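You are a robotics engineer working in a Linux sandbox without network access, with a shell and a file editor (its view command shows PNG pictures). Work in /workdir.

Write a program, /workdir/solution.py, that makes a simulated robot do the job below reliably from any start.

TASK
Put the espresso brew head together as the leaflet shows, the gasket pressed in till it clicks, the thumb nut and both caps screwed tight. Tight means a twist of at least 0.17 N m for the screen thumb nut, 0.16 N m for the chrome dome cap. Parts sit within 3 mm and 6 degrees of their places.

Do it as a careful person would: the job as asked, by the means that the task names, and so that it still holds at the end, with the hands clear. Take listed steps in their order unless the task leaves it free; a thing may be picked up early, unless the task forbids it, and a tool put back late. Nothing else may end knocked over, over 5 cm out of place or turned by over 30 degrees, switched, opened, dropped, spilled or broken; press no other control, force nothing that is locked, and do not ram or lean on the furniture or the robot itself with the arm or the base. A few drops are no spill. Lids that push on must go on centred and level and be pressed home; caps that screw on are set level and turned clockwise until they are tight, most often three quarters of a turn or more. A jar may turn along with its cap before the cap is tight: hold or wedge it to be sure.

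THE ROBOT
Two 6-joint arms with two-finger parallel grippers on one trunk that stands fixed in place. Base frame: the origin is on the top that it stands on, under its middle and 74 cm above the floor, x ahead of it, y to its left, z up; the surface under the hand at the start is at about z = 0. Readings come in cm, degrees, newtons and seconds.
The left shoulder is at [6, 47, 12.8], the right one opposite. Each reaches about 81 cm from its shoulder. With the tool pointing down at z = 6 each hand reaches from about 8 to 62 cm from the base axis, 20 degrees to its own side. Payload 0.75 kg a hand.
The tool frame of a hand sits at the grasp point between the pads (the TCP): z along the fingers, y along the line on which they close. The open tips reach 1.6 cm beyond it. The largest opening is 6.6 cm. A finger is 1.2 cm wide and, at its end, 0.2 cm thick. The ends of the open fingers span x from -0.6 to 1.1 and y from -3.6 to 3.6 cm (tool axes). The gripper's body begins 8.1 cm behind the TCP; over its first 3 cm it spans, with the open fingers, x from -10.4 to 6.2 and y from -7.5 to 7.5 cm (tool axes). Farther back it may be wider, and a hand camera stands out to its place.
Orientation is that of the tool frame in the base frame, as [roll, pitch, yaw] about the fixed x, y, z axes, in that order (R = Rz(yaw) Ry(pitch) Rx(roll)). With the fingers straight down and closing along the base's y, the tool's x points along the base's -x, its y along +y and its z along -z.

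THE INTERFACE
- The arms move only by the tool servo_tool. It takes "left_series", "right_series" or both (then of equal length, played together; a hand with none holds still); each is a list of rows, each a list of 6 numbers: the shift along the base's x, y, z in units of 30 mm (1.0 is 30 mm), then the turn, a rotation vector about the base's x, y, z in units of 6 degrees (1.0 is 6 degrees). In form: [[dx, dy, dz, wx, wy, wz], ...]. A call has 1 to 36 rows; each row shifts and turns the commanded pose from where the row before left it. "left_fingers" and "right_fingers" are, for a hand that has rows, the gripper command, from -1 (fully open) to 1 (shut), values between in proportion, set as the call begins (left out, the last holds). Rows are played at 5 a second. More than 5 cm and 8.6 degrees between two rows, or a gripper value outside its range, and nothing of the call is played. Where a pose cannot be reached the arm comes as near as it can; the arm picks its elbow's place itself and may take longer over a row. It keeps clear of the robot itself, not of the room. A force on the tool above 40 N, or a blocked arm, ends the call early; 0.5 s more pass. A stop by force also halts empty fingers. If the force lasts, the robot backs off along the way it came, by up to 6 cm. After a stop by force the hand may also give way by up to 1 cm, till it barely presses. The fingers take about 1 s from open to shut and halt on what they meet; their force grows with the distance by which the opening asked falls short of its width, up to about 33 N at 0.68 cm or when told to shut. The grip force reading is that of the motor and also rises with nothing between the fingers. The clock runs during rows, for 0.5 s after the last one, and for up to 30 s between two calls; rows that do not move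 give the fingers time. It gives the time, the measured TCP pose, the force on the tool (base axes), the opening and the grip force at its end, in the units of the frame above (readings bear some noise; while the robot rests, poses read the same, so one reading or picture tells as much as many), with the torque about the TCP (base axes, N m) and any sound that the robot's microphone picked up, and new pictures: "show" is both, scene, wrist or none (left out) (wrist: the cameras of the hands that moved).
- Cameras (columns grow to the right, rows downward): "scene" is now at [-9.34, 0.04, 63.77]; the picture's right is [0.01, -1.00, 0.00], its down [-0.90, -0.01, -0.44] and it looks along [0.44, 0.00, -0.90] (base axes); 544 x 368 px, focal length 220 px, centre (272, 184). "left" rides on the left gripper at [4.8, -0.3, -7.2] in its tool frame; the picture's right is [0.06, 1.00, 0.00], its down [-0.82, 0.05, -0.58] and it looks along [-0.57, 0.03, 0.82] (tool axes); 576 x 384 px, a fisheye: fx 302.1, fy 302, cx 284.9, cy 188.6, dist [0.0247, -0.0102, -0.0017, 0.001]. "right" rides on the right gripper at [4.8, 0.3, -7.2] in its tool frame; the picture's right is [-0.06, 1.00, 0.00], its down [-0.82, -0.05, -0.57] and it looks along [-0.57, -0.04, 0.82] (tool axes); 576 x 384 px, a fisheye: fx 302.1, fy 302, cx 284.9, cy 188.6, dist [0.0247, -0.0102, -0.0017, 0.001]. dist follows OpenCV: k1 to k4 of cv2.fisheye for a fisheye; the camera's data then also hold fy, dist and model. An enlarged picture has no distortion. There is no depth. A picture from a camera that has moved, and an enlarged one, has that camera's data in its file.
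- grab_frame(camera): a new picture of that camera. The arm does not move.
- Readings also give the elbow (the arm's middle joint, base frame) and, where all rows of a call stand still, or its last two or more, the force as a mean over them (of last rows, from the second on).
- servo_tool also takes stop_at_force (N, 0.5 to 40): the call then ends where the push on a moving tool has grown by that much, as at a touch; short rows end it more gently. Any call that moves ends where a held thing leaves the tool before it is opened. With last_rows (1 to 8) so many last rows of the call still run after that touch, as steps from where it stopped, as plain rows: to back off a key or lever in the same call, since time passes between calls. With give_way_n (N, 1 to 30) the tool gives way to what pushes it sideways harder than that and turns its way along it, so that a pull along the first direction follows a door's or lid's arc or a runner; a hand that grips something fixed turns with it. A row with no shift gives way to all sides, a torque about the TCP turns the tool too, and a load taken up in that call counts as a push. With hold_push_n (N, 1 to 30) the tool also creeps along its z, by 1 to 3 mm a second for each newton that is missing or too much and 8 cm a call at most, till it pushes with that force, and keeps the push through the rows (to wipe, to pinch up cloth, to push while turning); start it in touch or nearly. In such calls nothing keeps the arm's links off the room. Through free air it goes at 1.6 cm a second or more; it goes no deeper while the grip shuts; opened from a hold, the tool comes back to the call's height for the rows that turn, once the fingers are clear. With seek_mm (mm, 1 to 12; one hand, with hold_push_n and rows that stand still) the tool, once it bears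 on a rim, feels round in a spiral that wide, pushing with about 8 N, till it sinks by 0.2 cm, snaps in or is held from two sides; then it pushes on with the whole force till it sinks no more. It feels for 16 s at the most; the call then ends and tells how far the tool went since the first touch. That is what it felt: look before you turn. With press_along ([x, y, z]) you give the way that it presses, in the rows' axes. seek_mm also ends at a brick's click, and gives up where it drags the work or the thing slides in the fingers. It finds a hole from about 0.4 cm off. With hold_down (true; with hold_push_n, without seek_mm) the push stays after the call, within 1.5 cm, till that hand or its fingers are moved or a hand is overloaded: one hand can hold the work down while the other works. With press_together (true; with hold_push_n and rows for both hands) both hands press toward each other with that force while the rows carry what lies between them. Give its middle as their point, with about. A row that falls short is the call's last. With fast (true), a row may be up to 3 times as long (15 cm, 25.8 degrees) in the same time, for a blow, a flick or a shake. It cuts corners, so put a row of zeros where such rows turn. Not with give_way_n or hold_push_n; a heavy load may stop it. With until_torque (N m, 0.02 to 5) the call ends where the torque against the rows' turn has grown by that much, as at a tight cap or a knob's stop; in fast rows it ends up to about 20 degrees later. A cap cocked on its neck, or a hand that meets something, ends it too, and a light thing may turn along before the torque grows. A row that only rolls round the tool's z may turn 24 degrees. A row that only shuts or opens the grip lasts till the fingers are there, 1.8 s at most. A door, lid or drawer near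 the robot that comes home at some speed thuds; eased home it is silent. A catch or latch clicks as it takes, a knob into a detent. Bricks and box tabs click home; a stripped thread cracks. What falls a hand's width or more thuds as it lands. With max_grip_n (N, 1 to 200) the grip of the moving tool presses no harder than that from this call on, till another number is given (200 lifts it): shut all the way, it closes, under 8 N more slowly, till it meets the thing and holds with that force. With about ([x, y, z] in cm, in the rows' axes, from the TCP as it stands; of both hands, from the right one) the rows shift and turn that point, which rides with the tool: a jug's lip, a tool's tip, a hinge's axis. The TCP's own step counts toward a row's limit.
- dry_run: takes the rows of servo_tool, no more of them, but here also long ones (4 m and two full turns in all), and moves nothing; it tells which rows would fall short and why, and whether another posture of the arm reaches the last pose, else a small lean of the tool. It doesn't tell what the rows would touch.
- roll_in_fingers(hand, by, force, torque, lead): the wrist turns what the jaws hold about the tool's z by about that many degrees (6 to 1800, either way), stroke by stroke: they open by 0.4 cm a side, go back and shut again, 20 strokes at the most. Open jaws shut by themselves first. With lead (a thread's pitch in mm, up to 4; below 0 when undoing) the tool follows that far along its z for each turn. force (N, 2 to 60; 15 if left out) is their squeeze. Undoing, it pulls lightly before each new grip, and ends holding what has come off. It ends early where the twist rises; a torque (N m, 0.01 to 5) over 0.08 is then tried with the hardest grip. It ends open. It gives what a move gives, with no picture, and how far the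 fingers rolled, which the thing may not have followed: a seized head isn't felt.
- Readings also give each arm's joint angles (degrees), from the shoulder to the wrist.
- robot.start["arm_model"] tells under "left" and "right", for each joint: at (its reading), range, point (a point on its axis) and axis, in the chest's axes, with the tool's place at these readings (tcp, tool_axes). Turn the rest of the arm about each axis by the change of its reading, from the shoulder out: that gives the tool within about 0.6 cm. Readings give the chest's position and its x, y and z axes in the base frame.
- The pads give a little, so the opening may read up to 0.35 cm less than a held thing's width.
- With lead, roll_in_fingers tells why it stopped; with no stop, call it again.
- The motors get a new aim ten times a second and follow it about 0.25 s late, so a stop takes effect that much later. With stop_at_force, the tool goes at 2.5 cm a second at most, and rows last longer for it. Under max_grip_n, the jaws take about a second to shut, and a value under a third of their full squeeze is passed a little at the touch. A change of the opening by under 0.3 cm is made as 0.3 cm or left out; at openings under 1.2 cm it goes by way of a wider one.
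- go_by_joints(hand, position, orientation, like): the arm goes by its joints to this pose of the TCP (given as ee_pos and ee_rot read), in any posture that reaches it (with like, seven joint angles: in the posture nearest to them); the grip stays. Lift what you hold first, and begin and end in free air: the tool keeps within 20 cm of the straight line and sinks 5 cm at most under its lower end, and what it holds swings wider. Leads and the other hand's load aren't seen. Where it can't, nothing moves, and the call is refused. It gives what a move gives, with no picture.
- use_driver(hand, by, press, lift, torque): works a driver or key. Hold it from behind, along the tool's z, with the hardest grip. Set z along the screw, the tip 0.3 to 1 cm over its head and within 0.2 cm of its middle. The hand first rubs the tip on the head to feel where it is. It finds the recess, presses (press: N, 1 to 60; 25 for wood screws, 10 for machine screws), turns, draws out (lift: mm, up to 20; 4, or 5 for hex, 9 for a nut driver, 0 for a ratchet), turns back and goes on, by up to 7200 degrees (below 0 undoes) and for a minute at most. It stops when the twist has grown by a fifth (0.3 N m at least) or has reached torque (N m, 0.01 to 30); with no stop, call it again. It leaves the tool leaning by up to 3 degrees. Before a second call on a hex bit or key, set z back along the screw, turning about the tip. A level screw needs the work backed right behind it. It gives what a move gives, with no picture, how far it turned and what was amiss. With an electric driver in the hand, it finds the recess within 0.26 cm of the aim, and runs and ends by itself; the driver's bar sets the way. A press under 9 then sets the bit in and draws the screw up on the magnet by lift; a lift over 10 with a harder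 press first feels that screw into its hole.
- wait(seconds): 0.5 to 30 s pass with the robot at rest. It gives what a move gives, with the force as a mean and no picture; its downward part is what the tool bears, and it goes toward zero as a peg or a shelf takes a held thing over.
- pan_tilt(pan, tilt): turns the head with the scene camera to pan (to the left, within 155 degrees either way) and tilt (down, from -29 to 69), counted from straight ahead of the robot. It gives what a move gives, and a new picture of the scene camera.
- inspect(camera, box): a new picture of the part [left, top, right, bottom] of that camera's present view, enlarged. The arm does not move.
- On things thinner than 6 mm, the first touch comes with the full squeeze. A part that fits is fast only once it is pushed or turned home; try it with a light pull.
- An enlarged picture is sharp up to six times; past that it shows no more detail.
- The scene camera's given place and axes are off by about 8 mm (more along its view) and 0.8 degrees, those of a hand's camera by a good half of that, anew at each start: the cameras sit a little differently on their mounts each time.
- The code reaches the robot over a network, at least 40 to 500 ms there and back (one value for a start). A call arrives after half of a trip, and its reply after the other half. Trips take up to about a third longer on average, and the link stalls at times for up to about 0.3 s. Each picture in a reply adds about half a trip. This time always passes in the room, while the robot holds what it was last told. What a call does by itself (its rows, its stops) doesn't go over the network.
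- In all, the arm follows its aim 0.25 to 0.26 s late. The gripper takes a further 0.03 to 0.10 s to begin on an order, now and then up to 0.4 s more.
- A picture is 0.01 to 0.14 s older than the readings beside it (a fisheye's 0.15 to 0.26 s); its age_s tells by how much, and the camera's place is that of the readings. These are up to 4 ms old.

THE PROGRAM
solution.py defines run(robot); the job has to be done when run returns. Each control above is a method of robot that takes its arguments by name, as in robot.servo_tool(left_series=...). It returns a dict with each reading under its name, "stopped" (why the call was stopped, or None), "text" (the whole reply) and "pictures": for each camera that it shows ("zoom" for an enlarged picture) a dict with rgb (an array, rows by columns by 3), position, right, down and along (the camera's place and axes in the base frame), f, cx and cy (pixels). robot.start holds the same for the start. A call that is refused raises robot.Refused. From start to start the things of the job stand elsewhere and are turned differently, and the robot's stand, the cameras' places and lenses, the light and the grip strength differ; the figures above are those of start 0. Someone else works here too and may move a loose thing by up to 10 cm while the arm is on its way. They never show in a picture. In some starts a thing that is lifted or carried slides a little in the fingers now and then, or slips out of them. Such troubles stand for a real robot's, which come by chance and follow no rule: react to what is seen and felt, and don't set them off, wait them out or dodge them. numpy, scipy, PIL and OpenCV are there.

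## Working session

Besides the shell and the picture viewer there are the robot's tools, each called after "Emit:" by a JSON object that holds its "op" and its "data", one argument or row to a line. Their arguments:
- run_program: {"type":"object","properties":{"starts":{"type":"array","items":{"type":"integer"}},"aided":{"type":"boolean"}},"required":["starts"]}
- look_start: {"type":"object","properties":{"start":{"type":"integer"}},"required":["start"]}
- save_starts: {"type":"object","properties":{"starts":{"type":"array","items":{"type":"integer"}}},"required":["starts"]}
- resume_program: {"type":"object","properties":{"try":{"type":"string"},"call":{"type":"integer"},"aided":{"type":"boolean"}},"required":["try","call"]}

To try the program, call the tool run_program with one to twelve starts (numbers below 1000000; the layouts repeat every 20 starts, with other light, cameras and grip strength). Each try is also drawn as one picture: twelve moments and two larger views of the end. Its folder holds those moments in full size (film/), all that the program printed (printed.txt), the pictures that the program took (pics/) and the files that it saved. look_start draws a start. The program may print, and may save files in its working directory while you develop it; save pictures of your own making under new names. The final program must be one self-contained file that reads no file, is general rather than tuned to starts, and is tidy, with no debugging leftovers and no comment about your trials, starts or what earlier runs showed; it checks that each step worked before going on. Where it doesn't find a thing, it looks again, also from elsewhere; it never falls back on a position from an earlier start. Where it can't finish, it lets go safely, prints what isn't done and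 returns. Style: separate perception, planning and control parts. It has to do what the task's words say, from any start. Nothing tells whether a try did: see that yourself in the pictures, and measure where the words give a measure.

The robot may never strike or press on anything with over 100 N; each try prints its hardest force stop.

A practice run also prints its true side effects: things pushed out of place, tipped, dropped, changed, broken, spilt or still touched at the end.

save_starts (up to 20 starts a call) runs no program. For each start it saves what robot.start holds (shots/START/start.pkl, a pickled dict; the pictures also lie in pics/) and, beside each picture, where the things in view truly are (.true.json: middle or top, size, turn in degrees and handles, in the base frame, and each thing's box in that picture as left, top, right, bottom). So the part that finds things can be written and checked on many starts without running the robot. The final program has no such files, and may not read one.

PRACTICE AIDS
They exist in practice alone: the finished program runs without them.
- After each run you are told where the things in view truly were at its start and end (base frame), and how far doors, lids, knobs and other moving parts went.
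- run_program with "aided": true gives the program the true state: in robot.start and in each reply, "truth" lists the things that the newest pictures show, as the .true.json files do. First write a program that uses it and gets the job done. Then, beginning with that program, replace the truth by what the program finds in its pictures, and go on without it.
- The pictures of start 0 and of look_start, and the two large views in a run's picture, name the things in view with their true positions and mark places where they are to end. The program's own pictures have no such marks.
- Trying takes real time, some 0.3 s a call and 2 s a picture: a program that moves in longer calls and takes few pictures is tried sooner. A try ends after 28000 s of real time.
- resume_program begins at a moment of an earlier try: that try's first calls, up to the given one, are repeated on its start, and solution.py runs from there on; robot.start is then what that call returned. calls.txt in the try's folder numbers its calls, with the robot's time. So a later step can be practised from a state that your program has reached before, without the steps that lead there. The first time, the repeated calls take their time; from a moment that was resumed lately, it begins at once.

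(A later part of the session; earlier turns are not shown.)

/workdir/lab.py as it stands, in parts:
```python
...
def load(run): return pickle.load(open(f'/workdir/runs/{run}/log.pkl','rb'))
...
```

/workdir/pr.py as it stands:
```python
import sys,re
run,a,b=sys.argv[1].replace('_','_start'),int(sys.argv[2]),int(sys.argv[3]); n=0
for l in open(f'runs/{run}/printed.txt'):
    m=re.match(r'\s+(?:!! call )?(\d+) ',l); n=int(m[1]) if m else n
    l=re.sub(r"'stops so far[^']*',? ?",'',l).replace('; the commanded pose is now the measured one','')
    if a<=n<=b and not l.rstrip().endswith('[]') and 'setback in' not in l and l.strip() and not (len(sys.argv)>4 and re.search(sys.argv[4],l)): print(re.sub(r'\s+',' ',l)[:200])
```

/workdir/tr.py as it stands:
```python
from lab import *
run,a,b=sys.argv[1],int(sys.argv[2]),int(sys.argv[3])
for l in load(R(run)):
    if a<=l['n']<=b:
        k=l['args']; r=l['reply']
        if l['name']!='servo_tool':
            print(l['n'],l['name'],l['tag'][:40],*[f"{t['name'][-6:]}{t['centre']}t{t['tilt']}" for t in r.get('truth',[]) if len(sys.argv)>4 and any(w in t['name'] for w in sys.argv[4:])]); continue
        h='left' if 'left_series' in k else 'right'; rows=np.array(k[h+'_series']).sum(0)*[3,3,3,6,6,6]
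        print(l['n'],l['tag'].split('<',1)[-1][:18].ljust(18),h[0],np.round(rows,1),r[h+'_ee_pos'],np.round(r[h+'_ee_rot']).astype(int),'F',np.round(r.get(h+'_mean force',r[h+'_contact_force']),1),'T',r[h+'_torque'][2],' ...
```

```bash
cd /workdir && python3 pr.py 048_53 330 1200 'part|body' | cut -c1-170 | head -70
```

```text
 340 lowered left 0.38 miss [-0.02 -0.06] push 4.0 
 359 lowered left 0.40 miss [-0.02 0.04] push 7.6 
 377 lowered left 0.42 miss [0. 0.01] push 6.3 
 !! call 396 play<follow<rise<lift_out ['stopped in row 3 (right hand): the held thing left the tool'] 
Setback: the group gasket has gone astray. 
 429 suspects False [[35.0, -22.0]] 
 444 examine [ 35.08 -21.69 2.9 ] 0.75 [ 33.12 -23.29 3.29] tilt 99 yaw -84 T[32.5, -17.5] z[6.6, 9.4] tilt167 yaw-123.0 cpu 63 
 459 examine [ 32.9 -17.22 6.8 ] 1.93 [ 32.73 -17.47 7.89] tilt 167 yaw -130 T[32.5, -17.5] z[6.6, 9.4] tilt167 yaw-123.0 cpu 88 
 459 TRACKED group gasket [ 32.73 -17.47 7.89] tilt 167 yaw -130 
 461 grab right group gasket cost 11.0 width 0.6 -> posture 1 stance [ 38.53 44.72 9.54 166.69 22.28 -9.88] cpu 95 
 466 stray 0.76 [ 32.67 -17.53 7.84] tilt 167 yaw -130 T[32.5, -17.5] z[6.6, 9.4] tilt167 yaw-123.0 
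 469 stray 0.64 [ 32.64 -17.57 7.86] tilt 167 yaw -130 T[32.5, -17.5] z[6.6, 9.4] tilt167 yaw-123.0 
 472 grabbed None gap 0.55 
 476 load 0.49 gap 0.55 top [-0.53 -2.44 2.18] axis [-35.4 0.5] foot [30.77 -2.91 6.25] T[31.2, -2.4] z[2.7, 10.4] tilt92 yaw116.0 
 484 lowered left 0.16 miss [ 0.03 -0.13] push 4.9 
 487 PUT DOWN right [27.13 -2.78 7.07] 
 502 suspects False [[31.0, -2.0], [25.0, -11.0], [40.0, -16.0]] 
 518 examine [30.84 -2.31 1.1 ] 1.47 [30.74 -2.52 2.58] tilt 91 yaw 27 T[30.4, -2.6] z[-1.1, 6.7] tilt90 yaw117.0 cpu 106 
 518 TRACKED group gasket [30.74 -2.52 2.8 ] tilt 90 yaw 27 
 522 grab left group gasket cost 2.5 width 0.6 -> posture 0 stance [ 52.84 -61.92 3.63 88.45 -1.09 -39.99] cpu 107 
 526 stray 0.54 [30.56 -2.38 2.74] tilt 90 yaw 27 T[30.4, -2.6] z[-1.1, 6.7] tilt90 yaw117.0 
 529 stray 0.39 [30.57 -2.33 2.75] tilt 91 yaw 27 T[30.4, -2.6] z[-1.1, 6.7] tilt90 yaw117.0 
 532 grabbed None gap 0.53 
 535 load 0.20 gap 0.53 top [ 0.05 -2.63 0.9 ] axis [-43.8 -0.2] foot [30.59 47.06 3.99] T[30.9, 46.7] z[4.1, 6.6] tilt10 yaw176.0 
 542 lowered left 0.57 miss [-0.16 0.11] push 1.3 
 544 PUT DOWN left [28.37 48.56 5.85] 
 559 suspects False [[31.0, 47.0]] 
 575 examine [31.25 46.52 1.1 ] 2.08 [31.19 46.56 0.37] tilt 0 yaw 69 T[31.6, 46.6] z[0.0, 1.5] tilt0 cpu 116 
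 575 TRACKED group gasket [31.19 46.56 0.75] tilt 0 yaw 45 
 576 take left group gasket [31.19 46.56 0. ] RELAY twist 0 lean 0 cost 5.0 
 588 load 0.79 gap 0.5 top [ 0.27 -2.5 0.81] axis [ 0.3 -0.2] foot [31. 46.59 -0.28] T[31.4, 46.5] z[0.0, 1.5] tilt0 
 592 load 0.86 gap 0.45 top [ 0.25 -2.5 0.85] axis [ 0.6 -0.3] foot [30.54 1.14 3.89] T[30.5, 0.9] z[4.0, 5.6] tilt1 
 601 lowered left 0.40 miss [-0.04 0.05] push 6.8 
 604 PUT DOWN left [33.2 2.18 6.17] 
 607 take right group gasket [31.04 0.95 -0. ] twist 0 lean 0 cost 0.0 
 618 load 0.84 gap 0.42 top [ 0.26 -2.49 0.85] axis [0.2 0.3] foot [31.45 0.65 -0.2 ] T[31.1, 0.6] z[0.0, 1.5] tilt0 
 621 load 0.83 gap 0.42 top [ 0.26 -2.49 0.85] axis [0.2 0.4] foot [ 33.18 -16.99 11.05] T[33.0, -17.1] z[11.1, 12.7] tilt0 
 628 lowered left 0.61 miss [ 0.12 -0.13] push 5.6 
 !! call 629 play<follow<rise<insert ['stopped in row 4 (right hand): the held thing left the tool'] 
Setback: the group gasket has gone astray. 
 662 suspects False [[34.0, -22.0]] 
 677 examine [ 34.08 -22.01 2.9 ] 0.77 [ 32.48 -23.23 2.56] tilt 99 yaw -85 T[32.2, -17.7] z[6.4, 9.4] tilt13 yaw99.0 cpu 138 
 692 examine [ 32.9 -17.21 6.8 ] 2.01 [ 32.35 -17.59 7.78] tilt 13 yaw 124 T[32.2, -17.7] z[6.4, 9.4] tilt13 yaw99.0 cpu 162 
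 692 TRACKED group gasket [ 32.35 -17.59 7.78] tilt 13 yaw 124 
 694 grab right group gasket cost 2.0 width 0.6 -> posture 0 stance [37.12 49.58 9.46 74.73 -0. 0. ] cpu 171 
 698 stray 0.84 [ 32.3 -17.55 7.8 ] tilt 13 yaw 125 T[32.2, -17.7] z[6.4, 9.4] tilt13 yaw99.0 
 701 stray 0.75 [ 32.3 -17.59 7.8 ] tilt 13 yaw 125 T[32.2, -17.7] z[6.4, 9.4] tilt13 yaw99.0 
 703 grabbed None gap 0.45 
 706 load 0.78 gap 0.45 top [ 0.23 -2.49 1.05] axis [-12.6 1.3] foot [31.08 -3.11 3.33] T[30.7, -3.2] z[3.4, 5.0] tilt1 
 713 lowered left 0.43 miss [-0. 0.05] push 4.4 
 716 PUT DOWN right [28.67 -2.08 6.37] 
 731 suspects False [[31.0, -3.0], [25.0, -11.0], [40.0, -16.0]] 
 747 examine [31. -2.97 1.1 ] 2.24 [30.98 -3. 0.59] tilt 0 yaw 168 T[30.7, -3.1] z[0.0, 1.5] tilt0 cpu 180 
 747 TRACKED group gasket [30.98 -3. 0.75] tilt 0 yaw 45 
 748 take right group gasket [30.98 -3. 0. ] twist 0 lean 0 cost 0.0 
 761 load 0.87 gap 0.42 top [ 0.26 -2.5 0.95] axis [0.4 0.1] foot [31. -3.03 -0.19] T[30.6, -3.1] z[0.0, 1.5] tilt0 
 764 load 0.81 gap 0.42 top [ 0.26 -2.5 0.95] axis [0.4 0.1] foot [ 33.09 -17.06 10.88] T[32.9, -17.2] z[11.0, 12.5] tilt0 
 772 lowered left 0.36 miss [ 0.27 -0.27] push 5.0 
 776 load 0.82 gap 0.45 top [ 0.2 -2.47 0.86] axis [-6.2 2.8] foot [ 32.6 -17.54 9.95] T[32.4, -17.5] z[9.5, 12.2] tilt9 yaw22.0 
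 788 lowered left 0.60 miss [ 0.03 -0.21] push 3.7 
 792 load 0.78 gap 0.45 top [ 0.14 -2.46 0.85] axis [-11.7 4.3] foot [ 32.76 -17.43 9.87] T[32.6, -17.4] z[9.5, 12.0] tilt7 yaw23.0 
 801 lowered left 1.05 miss [-0.02 -0.15] push 3.3 
 805 load 0.75 gap 0.45 top [ 0.13 -2.46 0.85] axis [-13.8 4.9] foot [ 32.74 -17.39 9.83] T[32.6, -17.4] z[9.7, 11.6] tilt3 
 814 lowered left 1.00 miss [-0. -0.17] push 2.8 
 818 load 0.71 gap 0.45 top [ 0.11 -2.45 0.82] axis [-15.1 5.8] foot [ 32.73 -17.37 10.03] T[32.6, -17.4] z[10.0, 11.8] tilt2 
 828 lowered left 0.12 miss [ 0.17 -0.25] push 5.5 
 845 lowered left -0.18 miss [-0.12 0.09] push 3.4 
 !! call 865 play<nudge<settle<approach ['stopped in row 2 (right hand): the force on the tool passed its limit at 40 N (the readings are from after the stop)'] 
 868 lowered left 1.57 miss [ 0.23 -0.27] push 9.1 
 880 lowered left -0.06 miss [0.01 0.09] push 1.7 
```

```bash
cd /workdir && python3 tr.py 048_53 386 402 gasket shower | cut -c1-190; python3 - <<'E'
import pickle
for l in pickle.load(open('/workdir/runs/048_start53/log.pkl','rb')):
    if 385<l['n']<460 and l['name']=='inspect':
        print(l['n'],[(t['name'][:8],t['centre'],t['tilt']) for t in l['reply'].get('truth',[]) if any(w in t['name'] for w in('gasket','shower','diffuser'))])
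E
```

```text
386 follow<travel<over r [-0.1  0.2  1.  -1.8  2.8 59.8] [33.16, -17.17, 12.54] [-177   -1 -131] F [0.2 0.3 1.5] T 0.0 g 4.92 0.0  
387 set_gap<over_ring< r [0. 0. 0. 0. 0. 0.] [33.18, -17.17, 12.41] [-177   -1 -131] F [0.3 0.5 1.7] T -0.02 g 6.6 0.1  
388 inspect 2 look<see_body<over_ring<lift_out<press screen[32.6, -17.3, 6.4]t0 gasket[32.6, -17.3, 6.0]t180
389 nudge<approach<ove r [ 0.   0.1 -2.8 -0.5 -0.1 -0.2] [33.31, -17.14, 9.82] [-177   -1 -131] F [ 0.3 -0.2  3.1] T -0.01 g 6.6 0.1  
390 nudge<settle<appro r [-0.1  0.1 -0.6  0.  -0.1  0.2] [33.21, -17.05, 9.21] [-177   -1 -131] F [0.5 0.3 1.2] T -0.04 g 6.6 0.1  
391 nudge<settle<lift_ r [-0.  -0.  -1.5 -0.  -0.   0.1] [33.03, -17.04, 7.71] [-177   -1 -131] F [-0.1 -0.3  1.8] T -0.02 g 6.6 0.1  
392 nudge<settle<lift_ r [ 0.1 -0.  -0.1  0.   0.   0.1] [33.04, -17.0, 7.51] [-177   -1 -131] F [ 1.1 -0.3  1. ] T -0.04 g 6.6 0.0  
393 nudge<settle<lift_ r [ 0.1 -0.   0.   0.  -0.   0.1] [33.06, -17.04, 7.49] [-177   -1 -131] F [0.8 0.2 1. ] T 0.0 g 6.6 0.1  
394 set_gap<lift_out<p r [0. 0. 0. 0. 0. 0.] [33.12, -17.06, 7.44] [-177   -1 -130] F [-0.1  0.2  3. ] T -0.03 g 5.55 4.8  
395 follow<rise<lift_o r [ 0.  -0.   4.1 -0.1 -0.1 -0.4] [32.96, -17.38, 10.35] [-177   -3 -131] F [ 0.3  0.4 -2.3] T -0.02 g 5.5 2.7  
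396 follow<rise<lift_o r [ 0.  -0.   1.2 -0.  -0.  -0.1] [33.05, -17.45, 11.67] [-177   -3 -131] F [ 0.2  0.3 -2.1] T -0.02 g 3.62 0.2 stopped in row 3 (right hand): 
397 dry_run 2 would_clear<way_to<can_work_at<circle< screen[32.1, -18.2, 7.0]t36 gasket[32.5, -17.5, 8.0]t167
398 dry_run 2 would_clear<way_to<travel<circle<<gene screen[32.1, -18.2, 7.0]t36 gasket[32.5, -17.5, 8.0]t167
399 follow<travel<circ r [-1.  -1.   3.   1.4 -1.2 -0.1] [32.18, -18.37, 14.5] [-177   -1 -131] F [2.8 3.2 0.4] T -0.01 g 0.0 26.1  
400 set_gap<circle<<ge r [0. 0. 0. 0. 0. 0.] [32.2, -18.37, 14.51] [-177   -1 -131] F [ 1.9  2.2 -0.3] T 0.03 g 6.6 0.1  
401 inspect 2 look<see_body<see_in_place<<genexpr><l screen[32.1, -18.2, 7.0]t36 gasket[32.5, -17.5, 8.0]t167
402 inspect 2 look<see_on_body<see_in_place<<genexpr screen[32.1, -18.2, 7.0]t36 gasket[32.5, -17.5, 8.0]t167
388 [('brass di', [32.6, -17.2, 6.0], 0), ('shower s', [32.6, -17.3, 6.4], 0), ('group ga', [32.6, -17.3, 6.0], 180)]
401 [('brass di', [32.6, -17.3, 6.0], 0), ('shower s', [32.1, -18.2, 7.0], 36), ('group ga', [32.5, -17.5, 8.0], 167)]
402 [('brass di', [32.6, -17.3, 6.0], 0), ('shower s', [32.1, -18.2, 7.0], 36), ('group ga', [32.5, -17.5, 8.0], 167)]
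407 [('brass di', [32.6, -17.3, 6.0], 0), ('shower s', [32.1, -18.2, 7.0], 36), ('group ga', [32.5, -17.5, 8.0], 167)]
408 [('brass di', [32.6, -17.3, 6.0], 0), ('shower s', [32.1, -18.2, 7.0], 36), ('group ga', [32.5, -17.5, 8.0], 167)]
413 [('brass di', [32.6, -17.3, 6.0], 0), ('shower s', [32.1, -18.2, 7.0], 36), ('group ga', [32.5, -17.5, 8.0], 167)]
414 [('brass di', [32.6, -17.3, 6.0], 0), ('shower s', [32.1, -18.2, 7.0], 36), ('group ga', [32.5, -17.5, 8.0], 167)]
419 [('brass di', [32.6, -17.3, 6.0], 0), ('shower s', [32.1, -18.2, 7.0], 36), ('group ga', [32.5, -17.5, 8.0], 167)]
424 [('brass di', [32.6, -17.3, 6.0], 0), ('shower s', [32.1, -18.2, 7.0], 36), ('group ga', [32.5, -17.5, 8.0], 167)]
429 [('brass di', [32.6, -17.3, 6.0], 0), ('shower s', [32.1, -18.2, 7.0], 36), ('group ga', [32.5, -17.5, 8.0], 167)]
434 [('brass di', [32.6, -17.3, 6.0], 0), ('shower s', [32.1, -18.2, 7.0], 36), ('group ga', [32.5, -17.5, 8.0], 167)]
439 [('brass di', [32.6, -17.3, 6.0], 0), ('shower s', [32.1, -18.2, 7.0], 36), ('group ga', [32.5, -17.5, 8.0], 167)]
444 [('brass di', [32.6, -17.3, 6.0], 0), ('shower s', [32.1, -18.2, 7.0], 36), ('group ga', [32.5, -17.5, 8.0], 167)]
449 [('brass di', [32.6, -17.3, 6.0], 0), ('shower s', [32.1, -18.2, 7.0], 36), ('group ga', [32.5, -17.5, 8.0], 167)]
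454 [('brass di', [32.6, -17.3, 6.0], 0), ('shower s', [32.1, -18.2, 7.0], 36), ('group ga', [32.5, -17.5, 8.0], 167)]
459 [('brass di', [32.6, -17.3, 6.0], 0), ('shower s', [32.1, -18.2, 7.0], 36), ('group ga', [32.5, -17.5, 8.0], 167)]
```

```bash
cd /workdir && ls && wc -l src/*.py && cat src/j_job.py
```

```text
__pycache__
build.py
bundle.py
collect.py
dev.py
dev_solution.py
devrun.py
ed.py
exp.py
geo0.py
kin.py
lab.py
mont.py
pics
pr.py
probe1.py
rep.py
rp.py
rq.py
runs
sheet.py
shots
sol.py
solution.py
src
st.py
start0
t1.py
t10.py
t11.py
t2.py
t3.py
t4.py
t5.py
t6.py
t7.py
t8.py
t9.py
tmp
tr.py
u1.py
u10.py
u2.py
u3.py
u4.py
u5.py
u6.py
u7.py
u8.py
u9.py
v1.py
v2.py
v3.py
v4.py
v5.py
vis.py
w1.py
w2.py
w3.py
w4.py
w5.py
w6.py
w7.py
w8.py
x1.py
x2.py
x3.py
y1.py
y10.py
y11.py
y12.py
y13.py
y14.py
y2.py
y3.py
y4.py
y5.py
y6.py
y7.py
y8.py
y9.py
   105 src/a_geometry.py
   125 src/b_things.py
   292 src/c_edges.py
   276 src/d_find.py
   212 src/e_astray.py
    94 src/f_arm.py
   437 src/g_plan.py
   251 src/h_control.py
   337 src/i_workshop.py
   401 src/j_job.py
  2530 total


# ======================================================================================
# The job
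# ======================================================================================

LIGHT_GRIP, HARDEST_GRIP = 4, 200   # N
# Torques in N m beyond the wrist's friction: the aim, what is accepted, and where a stroke ends.
AIM, TIGHT, SNUG = 0.25, 0.21, 0.12
HARDEST_PRESS = 36  # N


class Assembler:
    def __init__(self, shop):
        self.shop = shop
        self.tried = {model: [] for model in shop.models}   # the tool's poses in the grips so far

    def do(self, step):
        """Carries out one step of the leaflet and checks it."""
        shop = self.shop
        for _ in range(14):
            try:
                self.empty_hands()
                body = shop.body if self.lies_in_place(step) else self.insert(self.fetch(step), step)
                # Till it has been seen in its seat, the part counts as astray near there.
                shop.astray[step.kind] = body @ pose(step.foot(step.let_go))
                if step.pitch:
                    self.screw(shop.at_work, step, body)
                shop.at_work.let_go()
                if step.pressed:
                    self.press(shop.at_work, step)
                self.check_seat(step)
                shop.book(step)
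                return
            except Setback as setback:
                self.note(setback)
        raise Trouble("too many attempts failed")

    def note(self, setback):
        print(f"Setback: {setback}.")
        if isinstance(setback, Lost):
            self.shop.astray[setback.kind] = setback.frame

    def fetch(self, step):
        """Gets the step's part into a hand that can fit it, by way of the table if need be."""
        shop = self.shop
        if step.kind in shop.astray:
            self.retrieve(step.kind)
        for _ in range(3):
            if not shop.places(step.kind):
                shop.search(step.kind, (shop.at_work or shop.hands[0]).tool[:3, 3])
            grips = best_first(plan_step(shop.models, shop.room(place), step, place)
                               for place in shop.places(step.kind))
            grip = next(filter(self.is_promising, grips), None)
            if grip is None:
                raise shop.miss(step.kind, shop.places(step.kind)[0])
            hand = shop.hand_of(grip.model)
            self.take(hand, grip)
            if grip.fitter is None:
                return hand
            self.hand_over(hand, grip.fitter, step)
        raise Setback("no hand could take it as needed")

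    def is_promising(self, grip):
        """Whether the robot lets an arm take this grip, and one like it has not failed twice."""
        tried, tool = self.tried[grip.model], grip.tool()
        steps = [step_between(other, tool) for other in tried]
        if sum(norm(step[:3]) < 1.5 and norm(step[3:]) < 10 for step in steps) > 1:
            return False
        possible = self.shop.can_work_at(self.shop.hand_of(grip.model), tool)
        tried += [] if possible else [tool, tool]
        return possible

    def take(self, hand, grip):
        shop, kind = self.shop, grip.kind
        self.tried[grip.model].append(grip.tool())
        shop.travel(hand, leaned_into_reach(hand.model, raised(grip.tool(), 6.5 - kind.shape.height + kind.depth)))
        hand.set_gap(opening_for(kind))
        shop.look_at_table(hand)
        place = min(shop.places(kind), key=lambda each: norm(each - grip.place), default=None)
        if place is None or norm(place - grip.place) > 2.0:
            raise Setback(f"the {kind.name} is not where it was seen")
        place = shop.see_part(hand, kind, place, 1.0)
        hand.approach(raised(grip.tool(place), kind.depth + 0.6), 0.2, 0.4)
        place = shop.see_part(hand, kind, place, 0.4)
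        hand.settle(grip.tool(place), 0.1, 0.12)
        hand.set_gap(0, kind.force)
        if not hand.holds(kind):
            hand.set_gap(opening_for(kind))
            hand.rise(4)
            raise shop.miss(kind, place)
        shop.table.clear(place, kind.shape.radius)
        hand.load = Load(kind, inv(hand.tool) @ pose(place, turn(UP * grip.yaw)), hand.gap)
        shop.see_load(hand, fresh=True)

    def find_room(self, model, kind, rest, suits, others=()):
        """A free place and facing to put a part down at; suits judges the pose of its rest there."""
        shop, room = self.shop, self.shop.room()
        hand = shop.hand_of(model)
        for place in free_places(room, {model, *others}, flat(hand.tool[:3, 3]))[:40:2]:
            for _, yaw in plan_on_table(model, room, kind, place, rest):
                if suits(pose(place, turn(UP * yaw))) and shop.can_work_at(hand, holding(rest, place, yaw)):
                    return place, yaw
        return None

    def put_down(self, hand, room):
        """Puts the load down at a place and facing that find_room gave."""
        shop, load = self.shop, hand.load
        if room is None:
            raise Trouble(f"there is no free place for the {load.kind.name}")
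        place, yaw = room
        shop.travel(hand, leaned_into_reach(hand.model, holding(load.rest, place + UP * 3, yaw)))
        shop.see_load(hand)
        hand.approach(holding(load.rest, place + UP * 0.8, yaw), 0.3, 0.3)
        if hand.lower(holding(load.rest, place - UP * 0.6, yaw), 3.0) > 1.2:
            shop.table.bare &= norm(Room.CELLS - place, axis=-1) > 2
            raise Setback(f"the {load.kind.name} did not get down to the table")
        if load.kind in shop.astray:
            shop.astray[load.kind] = hand.tool @ load.pose
        else:
            shop.table.add_part(load.kind, (hand.tool @ load.pose)[:3, 3])
        hand.let_go(back=2.0 * (load.posture != UPRIGHT))

    def hand_over(self, hand, fitter, step):
        """Stands the load where another grip, by the fitter's arm, can take it for the step."""
        kind, room = hand.load.kind, self.shop.room()
        leans = fitting_leans(fitter, room, step)
        takes = cache(lambda *place: any(plan_grips(fitter, room, kind, np.array(place), leans)))
        self.put_down(hand, self.find_room(hand.model, kind, hand.load.rest,
                                           lambda rest: takes(*rest[:3, 3]), [fitter]))

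    def empty_hands(self):
        for hand in self.shop.hands * 3:
            if hand.load is not None:
                try:
                    self.put_down(hand, self.find_room(hand.model, hand.load.kind, hand.load.rest, lambda _: True))
                except Setback as setback:
                    self.note(setback)

    def retrieve(self, kind):
        """Finds a part that has gone astray and stands it upright on the table."""
        shop = self.shop
        for _ in range(6):
            frame = shop.track_down(kind)
            if kind.reversible and posture_of(frame) == UPSIDE_DOWN:
                frame = turned_over(kind.shape, frame)
            shop.table.forget(middle_of(kind.shape, frame))
            place, room = frame[:3, 3], shop.room()
            if (angle_between(frame[:3, 2], UP) < 1 and abs(place[2]) < 0.1
                    and any(any(plan_grips(model, room, kind, place, dict.fromkeys(LEANS, 0))) for model in shop.models)):
                shop.table.add_part(kind, place)
                del shop.astray[kind]
                return
            rescues = sorted(plan_rescues(shop.models, shop.room(closely=True), kind, frame), key=lambda plan: plan.cost)
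            for rescue in filter(self.is_promising, rescues):
                found = self.room_after(rescue)
                if found is not None:
                    break
            else:
                raise Trouble(f"the {kind.name} lies where no hand can take it")
            hand = shop.hand_of(rescue.model)
            self.grab(hand, rescue)
            self.put_down(hand, found)
        raise Trouble(f"the {kind.name} could not be stood upright")

    def room_after(self, rescue):
        """Where to put a rescued part down so that it is upright, or the next grip gets it nearer."""
        shop, room = self.shop, self.shop.room()
        rest = resting(rescue.kind.shape, rescue.held, rescue.posture)

        def gets_on(frame):
            part = frame @ inv(rest) @ rescue.held
            return len(list(islice(plan_rescues(shop.models, room, rescue.kind, part, rescue.posture - 1), 3))) > 2

        return self.find_room(rescue.model, rescue.kind, rest, lambda frame: rescue.posture == UPRIGHT or gets_on(frame))

    def grab(self, hand, rescue):
        """Takes a part that has gone astray."""
        shop, kind, frame = self.shop, rescue.kind, rescue.frame
        self.tried[rescue.model].append(rescue.tool())
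        shop.travel(hand, raised(rescue.tool(back=2), 3))
        hand.set_gap(rescue.width + RESCUE_PLAY)
        frame = shop.see_stray(hand, kind, frame, 1.0)
        hand.approach(rescue.tool(frame, back=2), 0.2, 0.3)
        frame = shop.see_stray(hand, kind, frame, 0.4)
        try:
            hand.settle(rescue.tool(frame), 0.12, 0.2)
            hand.set_gap(0, kind.force)
            if not max(0.2, rescue.width - 0.6) < hand.gap < rescue.width + 0.45:
                raise Setback(f"the fingers did not find the {kind.name}")
        except Setback:
            shop.missed.append(middle_of(kind.shape, frame))
            hand.let_go()
            raise
        hand.load = Load(kind, inv(hand.tool) @ frame, hand.gap, rescue.posture)

    def hover(self, hand, step):
        """Brings the load over its place. Gives the body as seen from there, and the facing."""
        shop, blind = self.shop, []
        for _ in range(6):
            yaws = [yaw for _, yaw in plan_on_body(hand.model, shop.room(), step, hand.load.pose)
                    if all(abs(wrap(yaw - other)) > 35 for other in blind)]
            if not yaws:
                break
            foot = carry(shop.body, step.foot(max(step.entry + 2.3, 10.6)))
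            shop.travel(hand, leaned_into_reach(hand.model, holding(hand.load.pose, foot, yaws[0])))
            shop.see_load(hand)
            body = shop.see_body(hand)
            if body is None:
                blind.append(yaws[0])
                if len(blind) == 2:
                    shop.search_body(hand)
            elif norm(flat(carry(body, step.site) - foot)) < 1.5:
                return body, yaws[0]
        raise Setback("the hand found no good place over the brew head")

    def insert(self, hand, step):
        """Lowers the load into its place. Gives the body's pose."""
        deep_enough = step.let_go + 0.25 if step.pitch else max(step.let_go + 0.25, step.entry - 0.8)
        end = step.let_go - 0.4 if step.pitch else step.let_go
        for ahead, aside in ((0, 0), (0, 0), (0.13, 0), (-0.13, 0), (0, 0.13), (0, -0.13)):
            body, yaw = self.hover(hand, step)
            shift = turn(UP * yaw) @ [ahead, aside, 0]
            start, goal = (holding(hand.load.pose, carry(body, step.foot(z)) + shift, yaw, body[:3, 2])
                           for z in (step.entry + 0.6, end))
            hand.approach(start, 0.07, 0.25)
            hand.lower(goal)
            if step.close_fit and end - hand.miss(goal)[2] > deep_enough:
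                hand.seek()
            if end - hand.miss(goal)[2] < deep_enough:
                return body
            hand.rise(2)
            if step.close_fit:
                break
        raise Setback("it would not go in")

    def lies_in_place(self, step):
        """Whether the step's part, gone astray, proves to be where the fingers would have left it."""
        shop = self.shop
        top = carry(shop.body, step.foot(step.seat + step.kind.shape.height))
        if step.kind not in shop.astray or norm(flat(shop.astray[step.kind][:3, 3] - top)) > 4:
            return False
        return sum(shop.see_in_place(hand, step, step.let_go) for hand in shop.circle(top)) > 1

    def check_seat(self, step):
        shop = self.shop
        top = carry(shop.body, step.foot(step.seat + step.kind.shape.height))
        if not any(shop.see_in_place(hand, step, step.seat) for hand in chain([shop.at_work], shop.circle(top))):
            raise Setback(f"the {step.kind.name} does not sit in its place")

    def over_ring(self, hand, step, twist, gap):
        """Opens the fingers just over a ring in its seat. Gives the pose with the tips on it, or None."""
        shop, top = self.shop, step.foot(step.seat + step.kind.shape.height)
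        tool = plan_press(hand.model, shop.room(), carry(shop.body, top), twist)
        if tool is None:
            return None
        shop.travel(hand, leaned_into_reach(hand.model, raised(tool, 4)))
        hand.set_gap(gap)
        body = shop.see_body(hand)
        if body is None:
            return None
        goal = pose(carry(body, top) - carry(tool, TIPS)) @ tool
        hand.approach(raised(goal, 0.9), 0.07, 0.25)
        return goal

    def press(self, hand, step):
        """Presses a ring home with both fingertips, till it clicks. Upside down, it does not."""
        link, in_vain = self.shop.link, 0
        for twist in (0, 60, -60, 30):
            if link.heard_click or in_vain == 3:
                break
            goal = self.over_ring(hand, step, twist, 2 * abs(step.kind.axis[1]) - 0.16)
            if goal is None:
                continue
            if hand.lower(raised(goal, -0.5)) < 0.5 + 0.25:
                for _ in range(25):
                    if link.heard_click or hand.push > HARDEST_PRESS or hand.step_down(goal, 0.3)["stopped"]:
                        break
                in_vain += not link.heard_click
            hand.follow([raised(goal, 3)], pace=1.0)
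        if not link.heard_click:
            if in_vain == 3:
                self.lift_out(hand, step)
            raise Setback(f"the {step.kind.name} did not click")

    def lift_out(self, hand, step):
        """Takes a ring that lies upside down in its seat, lightly and by its outside."""
        shape = step.kind.shape
        for twist in (0, 60, -60, 30):
            goal = self.over_ring(hand, step, twist, OPEN)
            if goal is None:
                continue
            hand.settle(raised(goal, -0.7), 0.12, 0.12)
            hand.set_gap(0, LIGHT_GRIP)
            if abs(hand.gap - 2 * shape.radius) < 0.6:
                ring = turned_over(shape, pose(carry(goal, TIPS) - UP * shape.height))
                hand.load = Load(step.kind, inv(hand.tool) @ ring, hand.gap, UPSIDE_DOWN)
                hand.rise(4)
                return
            hand.let_go()

    def screw(self, hand, step, body):
        """Screws down a part that stands on its thread, stroke by stroke, till it is tight."""
        if hand.load is None:
            hand, body, held = self.regrip(None, step, body, step.let_go, 0)
        else:
            held, hand.load = hand.load.pose, None
            hand.set_gap(0, HARDEST_GRIP)
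        needed = 360 * (step.let_go - step.seat) / step.pitch
        turned, running, snug, slips, slipped = 0.0, [0.04], False, 0, False
        while turned < 1.5 * needed + 360 and slips < 8:
            angle = free_turn(hand.model, self.shop.room(), hand.tool, held)
            if angle < 30 or slipped:
                body = pose(flat((hand.tool @ held)[:3, 3] - carry(body, step.site))) @ body
                height = max(step.let_go - step.pitch * turned / 360, step.seat)
                hand.let_go(step.kind.depth + 1.0)
                hand, body, held = self.regrip(hand, step, body, height, 12 * (slips % 3))
                turned, slipped = turned + 5, False
            elif not snug:
                options = {} if turned else {"hold_push_n": 3}
                turned_now, snug = hand.stroke(held, angle, SNUG, **options)
                turned += max(turned_now, 20)
                if not snug:
                    running.append(hand.twist)
            else:
                friction = max(np.median(running), 0.02)
                torque = hand.tighten(held, angle, AIM + friction) - friction
                if torque > TIGHT:
                    return
                snug = slipped = torque > 0.08
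                slips += slipped
        hand.let_go()
        raise Setback(f"the {step.kind.name} does not get tight")

    def regrip(self, hand, step, body, height, shift):
        """Grips a threaded part on its axis, with the handier arm, ready for a long stroke.

        hand is the one that is open just above the part, if there is one.
        """
        shop, kind = self.shop, step.kind
        for attempt in range(4):
            foot = carry(body, step.foot(height))
            plans = {each: plan_stroke(each.model, shop.room(), kind, foot) for each in shop.hands}
            best = min(plans, key=lambda each: plans[each][0] + 1.5 * (each is not hand))
            _, held, yaw = plans[best]
            if held is None:
                raise Trouble("there is no room to turn it")
            yaw -= shift + 25 * attempt
            if best is hand and not attempt:
                above = holding(held, foot + UP * (kind.depth + 1.0), yaw)
                hand.follow(sweep(hand.side, hand.tool, leaned_into_reach(hand.model, above)), rest=2)
            else:
                hand = best
                shop.travel(hand, leaned_into_reach(hand.model, holding(held, foot + UP * 4.5, yaw)))
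                hand.set_gap(opening_for(kind))
                body = shop.see_body(hand)
                if body is None:
                    shop.search_body(hand)
                    body = shop.body
                    continue
                hand.approach(holding(held, carry(body, step.foot(height + kind.depth + 1.0)), yaw), 0.3, 0.4)
            part = shop.see_on_body(hand, kind, body, step.foot(height))
            if part is not None:
                hand.approach(holding(held, part[:3, 3], yaw, body[:3, 2]), 0.1, 0.2)
                hand.set_gap(0, HARDEST_GRIP)
                if hand.holds(kind):
                    return hand, body, held
                hand.set_gap(opening_for(kind))
                hand.rise(3)
        raise Setback(f"the {kind.name} could not be gripped on its thread")

    def finish(self):
        """Sets down what is held and takes the hands away."""
        shop = self.shop
        for action in (self.empty_hands, self.open_hand, shop.park, shop.park):
            try:
                action()
            except (Trouble, Setback, shop.link.robot.Refused) as trouble:
                print(f"While clearing up: {trouble}.")

    def open_hand(self):
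        hand = self.shop.at_work
        if hand is not None and hand.load is None and hand.read("gripper_force") > 3:
            hand.let_go()


def run(robot):
    shop = Workshop(robot)
    assembler = Assembler(shop)
    done = 0
    try:
        shop.survey()
        for step in STEPS:
            assembler.do(step)
            done += 1
    except (Trouble, Setback, robot.Refused) as trouble:
        print(f"Stopped at '{STEPS[done].text}': {trouble}.")
        print("Not done:", "; ".join(step.text for step in STEPS[done:]))
    else:
        print("The brew head is put together.")
    assembler.finish()
```

```bash
cd /workdir && cat src/i_workshop.py
```

```text
# ======================================================================================
# The workshop: what is known of it, and the trips and looks that keep that up to date
# ======================================================================================

# Places and facings of the left hand, mirrored for the right one.
SURVEY = (((30, 38, 34), -90), ((20, 20, 33), -150), ((32, 17, 31), -90), ((40, 24, 32), -30))
PARK = (26, 46, 28)
# Where a camera looks at the body from: back toward its shoulder, aside, height, and its roll.
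BODY_VIEWS = ((5, 0, 33, 0), (14, 12, 30, 35), (14, -12, 34, -35), (21, 0, 38, 0))
# Where on the brew head the middle of a fallen part may come to lie, in patches for one look each.
PERCHES = (box_corners((-7.2, -3.8), (-1.7, 1.7), (6.8,)),
           np.array([(-0.6, 0, 6.8), (2.2, 0, 8.0)]), np.array([(5.1, 0, 7.0), (8.0, 0, 8.0), (10.5, 0, 7.0)]))
PLAUSIBLE, CONVINCING = 1.1, 1.3    # scores of a part that was found any way up


def for_side(side, position, yaw=0.0):
    """A fingers-down pose that is given for the left hand."""
    sign = np.sign(SHOULDERS[side][1])
    return pose(np.multiply(position, [1, sign, 1]), fingers_down(yaw * sign))


class Workshop:
    def __init__(self, robot):
        self.link = Link(robot)
        self.hands = [Hand(self.link, side) for side in SHOULDERS]
        self.models = [hand.model for hand in self.hands]
        self.at_work = None     # the hand that is out of its parking place
        self.table = Table()
        self.body = None
        self.sightings = []
        self.loose = [step.kind for step in STEPS]
        self.fitted = []        # (place on the body, shape)
        self.astray = {}        # kind: the pose in which such a part was last known
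        self.missed = []        # the places where a part was sought in vain

    def hand_of(self, model):
        return self.hands[self.models.index(model)]

    def room(self, apart_from=None, closely=False):
        return Room(self.table, self.body, self.fitted, apart_from, closely)

    def places(self, kind):
        """Where the loose parts of a kind are thought to stand."""
        return [place for each, place in zip(self.loose, self.table.assign(self.loose))
                if each is kind and place is not None]

    def way_to(self, hand, goal, beyond=()):
        """Poses up to the travelling height, round to above a goal and down to it; or None.

        The arm has to be free to go on from there through the poses beyond.
        """
        if self.at_work is not hand:
            self.park()
        here = hand.model.true_pose(hand.command)
        up, over = (leaned_into_reach(hand.model, raised(tool, max(0, TRAVEL_HEIGHT - tool[2, 3])))
                    for tool in (here, goal))
        for route in routes(hand.model, self.room(), up, over):
            if hand.would_clear([up, *route, goal, *beyond]):
                return [up, *route, goal]
        return None

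    def can_work_at(self, hand, tool):
        """Whether a hand gets to a pose, with some room to move there."""
        around = [pose(0.6 * towards(yaw) - 0.3 * UP) @ tool for yaw in (0, 90, 180, 270)]
        return self.way_to(hand, tool, around) is not None

    def travel(self, hand, goal):
        shift = step_between(hand.tool, goal)
        near = self.at_work is hand and norm(shift[:2]) < 1.0 and norm(shift[3:]) < 20
        way = [goal] if near else self.way_to(hand, goal)
        if way is not None:
            self.at_work = hand
            hand.follow(way, rest=2)
        if way is None or norm(hand.miss(goal)[:3]) > 3:
            self.untangle(hand)
            raise Setback("the arm did not get there")

    def untangle(self, hand):
        """Frees an arm that has run into the ends of its joints."""
        goal = for_side(hand.side, PARK)
        if self.way_to(hand, goal) is None and hand.tool[2, 3] > TRAVEL_HEIGHT - 3:
            hand.swing_to(goal)

    def park(self):
        if self.at_work is not None:
            self.travel(self.at_work, for_side(self.at_work.side, PARK))
        self.at_work = None

    def survey(self):
        """Looks over the table with both hands, calibrates the arms and finds the things."""
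        for hand in self.hands:
            x, y, _ = hand.tool[:3, 3]
            hand.follow([pose((min(x, 33), y, 31), fingers_down(0))], rest=0)
            self.at_work = hand
            self.park()
        looks = []
        for hand in self.hands:
            own = []
            for position, yaw in SURVEY:
                with suppress(Setback):
                    self.travel(hand, for_side(hand.side, position, yaw))
                    own.append((hand.look(masked=False), hand.reading))
            tips = [find_tips(view, hand.model.given_mount, hand.gap) for view, _ in own]
            tips = [point for point in tips if point is not None]
            if not tips:
                raise Trouble("the fingers could not be seen")
            hand.model.tips_seen = np.median(tips, axis=0)
            own = [(hand.without_fingers(view), reading) for view, reading in own]
            self.calibrate(hand, own)
            looks += [(hand.model, *look) for look in own]
        for model, view, reading in looks:
            self.table.add_look(view, model.camera(reading), self.body)

    def view_body(self, hand, body, behind, aside, height, roll):
        """Goes to one of the viewpoints round the body. Gives the point that it looks at."""
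        middle = carry(body, UP * 2.5)
        back = unit(flat(SHOULDERS[hand.side] - middle))
        for extra in range(0, 30, 2):
            eye = flat(middle) + (behind + extra) * back + aside * np.cross(UP, back) + height * UP
            eye[0] = max(eye[0], 16)
            goal = viewpoint(hand.model, eye, middle, roll)
            if overreach(hand.model, goal) < -1:
                break
        with suppress(Setback):     # a look from near there will do
            self.travel(hand, goal)
        return middle

    def calibrate(self, hand, looks):
        """Views the body from several sides, which shows the arm's errors."""
        rough = self.body
        if rough is None:
            _, rough = max((spot_board(view, hand.model.camera(reading)) for view, reading in looks),
                           key=lambda found: found[0])
        missed = []
        for viewing in BODY_VIEWS:
            middle = self.view_body(hand, rough if self.body is None else self.body, *viewing)
            view = hand.look(middle, 16 if self.seen_by(hand) else 19)
            if not self.sight_body(hand, view, hand.reading):
                missed.append((view, hand.reading))
        if not self.seen_by(hand):
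            raise Trouble("the brew head could not be found")
        for view, reading in missed + looks:
            self.sight_body(hand, view, reading)

    def seen_by(self, hand):
        return any(sighting.model is hand.model for sighting in self.sightings)

    def sight_body(self, hand, view, reading):
        camera = hand.model.camera(reading)
        fit = None
        if self.seen_by(hand):
            guess = inv(camera) @ self.body
            ends = carry(guess, box_corners((-8, 8), (0,), (6,)))
            if guess[2, 3] < 5 or not view.shows(view.pixels(ends)).all():
                return False
            fit = refind_body(view, guess)
        fit = fit or find_body(view, camera)
        if fit is None:
            return False
        self.sightings.append(Sighting(hand.model, reading, fit))
        self.body = calibrate(self.models, self.sightings,
                              camera @ fit.frame if self.body is None else self.body)
        return True

    def look_at_table(self, hand):
        self.table.add_look(hand.look(), hand.camera, self.body)

    def tour(self, near, whole_table):
        """Takes hands to look round a place, or over the whole table. Yields each as it gets there."""
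        hands = sorted(self.hands, key=lambda hand: norm(SHOULDERS[hand.side] - near))
        lookouts = [(hands[0], tool) for tool in lookouts_round(hands[0].model, self.room(), near)]
        if whole_table:
            lookouts = [(hand, for_side(hand.side, *place)) for hand in hands for place in SURVEY]
        for hand, tool in lookouts:
            if self.way_to(hand, tool) is not None:
                self.travel(hand, tool)
                hand.set_gap(OPEN)
                yield hand

    def search(self, kind, near):
        """Looks for a standing part of this kind. If there is none, it has gone astray."""
        for whole_table in (False, True):
            for hand in self.tour(near, whole_table):
                self.look_at_table(hand)
                if self.places(kind):
                    return
        raise Lost(kind, pose(near))

    def miss(self, kind, place):
        """The setback of not finding a part at its place; the second time it has gone astray."""
        again = any(norm(flat(place - other)) < 2.5 for other in self.missed)
        self.table.forget(place, [kind])
        self.missed.append(place)
        return Lost(kind, pose(place)) if again else Setback(f"the {kind.name} is not where it was seen")

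    def suspects(self, kind, near, whole_table):
        """Looks for a part that has gone astray. Gives the likeliest places of its middle."""
        others = list(self.loose)
        others.remove(kind)
        known = [place for place in self.table.assign(others) if place is not None]
        seen = []
        for hand in self.tour(near, whole_table):
            view, camera = hand.look(), hand.camera
            hide_brew_head(view, inv(camera) @ self.body, self.fitted)
            seen += suspects_in(view, camera, kind, self.body)
        rated = []
        for point, likeness in gather(seen):
            newness = 0.7 if floor_under(point, self.body) else 0.1 + self.table.bareness(point)
            taken = any(norm(flat(point - place)) < 2.0 for place in known)
            rated.append((likeness * newness * np.exp(-norm(flat(point - near)) / 25) * (0.1 if taken else 1), point))
        rated.sort(key=lambda each: -each[0])
        return np.reshape([point for rating, point in rated[:3] if rating > 0.04], (-1, 3))

    def circle(self, point):
        """Takes a hand to look closely at a point from several sides. Yields it at each."""
        room, count = self.room(), 0
        for hand in sorted(self.hands, key=lambda hand: abs(norm(flat(point - SHOULDERS[hand.side])) - 36)):
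            for tool in close_lookouts(hand.model, room, point):
                if count < 3 and self.can_work_at(hand, tool):
                    self.travel(hand, tool)
                    hand.set_gap(OPEN)
                    count += 1
                    yield hand
            if count > 1:
                break

    def examine(self, kind, points):
        """The score and the pose of a part near one of these neighbouring points, from close looks."""
        middle = points.mean(0)
        radius = 4.8 + norm(points - middle, axis=1).max()
        looks = [(hand.look(middle, radius), hand.camera) for hand in self.circle(middle)]
        found = [find_any_way_up(looks, kind, point, self.astray[kind][:3, 2]) for point in points if looks]
        return max(found, key=lambda each: each[0], default=(0.0, None))

    def hiding_places(self, kind):
        """Where a part that has gone astray may be: near by, on the brew head or anywhere else."""
        near = middle_of(kind.shape, self.astray[kind])
        yield from self.suspects(kind, near, whole_table=False)[:, None]
        perches = sorted((carry(self.body, patch) for patch in PERCHES), key=lambda patch: norm(patch.mean(0) - near))
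        yield from (patch for patch in perches if norm(flat(patch.mean(0) - near)) < 15)
        yield from self.suspects(kind, near, whole_table=True)[:, None]

    def track_down(self, kind):
        """The pose of a part that has gone astray."""
        examined, best = [], (PLAUSIBLE, None)
        for points in self.hiding_places(kind):
            middle = points.mean(0)
            failures = sum(norm(flat(middle - place)) < 2.0 for place in self.missed)
            if failures < 4 and all(norm(middle - other) > 1.5 for other in examined):
                examined.append(middle)
                best = max(best, self.examine(kind, points), key=lambda found: found[0])
                if best[0] > CONVINCING:
                    break
        if best[1] is None:
            raise Trouble(f"the {kind.name} could not be found")
        frame = same_way_up(kind.shape, best[1], self.astray[kind]) if kind is GASKET else best[1]
        return come_to_rest(kind, frame, self.body)

    def see_part(self, hand, kind, place, reach):
        """Where a part near this place on the table stands, from a close look."""
        shape = kind.shape
        view = hand.look(place + UP * shape.height / 2, shape.radius + shape.height / 4 + reach + 0.4)
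        spread = [1, 1, 0.02 if shape.wire else 0.1, 0.4, 0.4, 0.01]
        fit = max((fit_part(view, inv(hand.camera) @ pose(flat(place) + UP * z), shape, reach, spread)
                   for z in ((0,) if shape.wire else (0, -0.25, 0.25))), key=lambda each: each.matches[0])
        if fit.matches[0] < 0.4:
            raise self.miss(kind, place)
        return (hand.camera @ fit.frame)[:3, 3]

    def see_stray(self, hand, kind, frame, reach):
        """The pose of a part that lies about as given, from a close look."""
        shape = kind.shape
        view = hand.look(middle_of(shape, frame), np.hypot(shape.radius, shape.height / 2) + reach + 0.5)
        finder = Finder([(view, hand.camera)], shape, frame, reach, [0.0])
        _, rough = finder.rough([frame[:3, 2]])[0]
        return finder.fine(rough, [0.3, 0.3, 0.3, 1, 1, 0.01])[1]

    def see_load(self, hand, fresh=False):
        """Finds out how a part sits in the fingers: fresh from the table, or after it may have slid."""
        kind, held = hand.load.kind, hand.load.pose
        shape = kind.shape
        view = hand.look(carry(hand.tool @ held, UP * shape.height / 2), shape.radius + shape.height / 3 + 0.8)
        mount = hand.model.mount()
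        fit = fit_load(view, mount, kind, held, fresh)
        if fit.matches[0] > 0.3:
            hand.load.pose = mount @ fit.frame

    def see_body(self, hand):
        """The body's pose as this hand's camera sees it from here, or None."""
        view, camera = hand.look(), hand.camera
        if hand.load is not None:
            hand.without_load(view)
        fit = refind_body(view, inv(camera) @ self.body, self.fitted, (1, 1, 0.3, 0.7, 0.7, 2))
        if fit is None:
            return None
        self.body = standing(camera @ fit.frame)
        return camera @ fit.frame

    def search_body(self, hand):
        for viewing in BODY_VIEWS:
            view = hand.look(self.view_body(hand, self.body, *viewing), 22)
            if hand.load is not None:
                hand.without_load(view)
            fit = (refind_body(view, inv(hand.camera) @ self.body, self.fitted)
                   or find_body(view, hand.camera, self.fitted))
            if fit is not None:
                self.body = standing(hand.camera @ fit.frame)
                return
        raise Trouble("the brew head could not be found again")

    def see_on_body(self, hand, kind, body, foot):
        """The pose of a part that should stand at foot on the body; None if it is not about there."""
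        shape = kind.shape
        guess = body @ pose(foot)
        view = hand.look(carry(guess, UP * shape.height * 0.7), shape.radius + shape.height / 4 + 1.0)
        others = [(place - foot, other) for place, other in (*BODY, *self.fitted)]
        fit = fit_part(view, inv(hand.camera) @ guess, shape, 0.5, [0.15, 0.15, 0.3, 1, 1, 0.01], others)
        return hand.camera @ fit.frame if fit.matches[0] > 0.4 else None

    def see_in_place(self, hand, step, highest):
        """Whether a hand sees the step's part in its place, its foot between its seat and this height."""
        body = self.see_body(hand)
        foot = step.foot((step.seat + highest) / 2)
        part = None if body is None else self.see_on_body(hand, step.kind, body, foot)
        if part is None:
            return False
        off = carry(inv(body), part[:3, 3]) - foot
        doubt = 0.7 if step.kind.shape.wire else 0.35
        return norm(off[:2]) < 0.45 and abs(off[2]) < doubt + (highest - step.seat) / 2

    def book(self, step):
        """Notes that a step is done."""
        self.loose.remove(step.kind)
        self.astray.pop(step.kind, None)
        self.fitted.append((step.foot(step.seat), step.kind.shape))
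```

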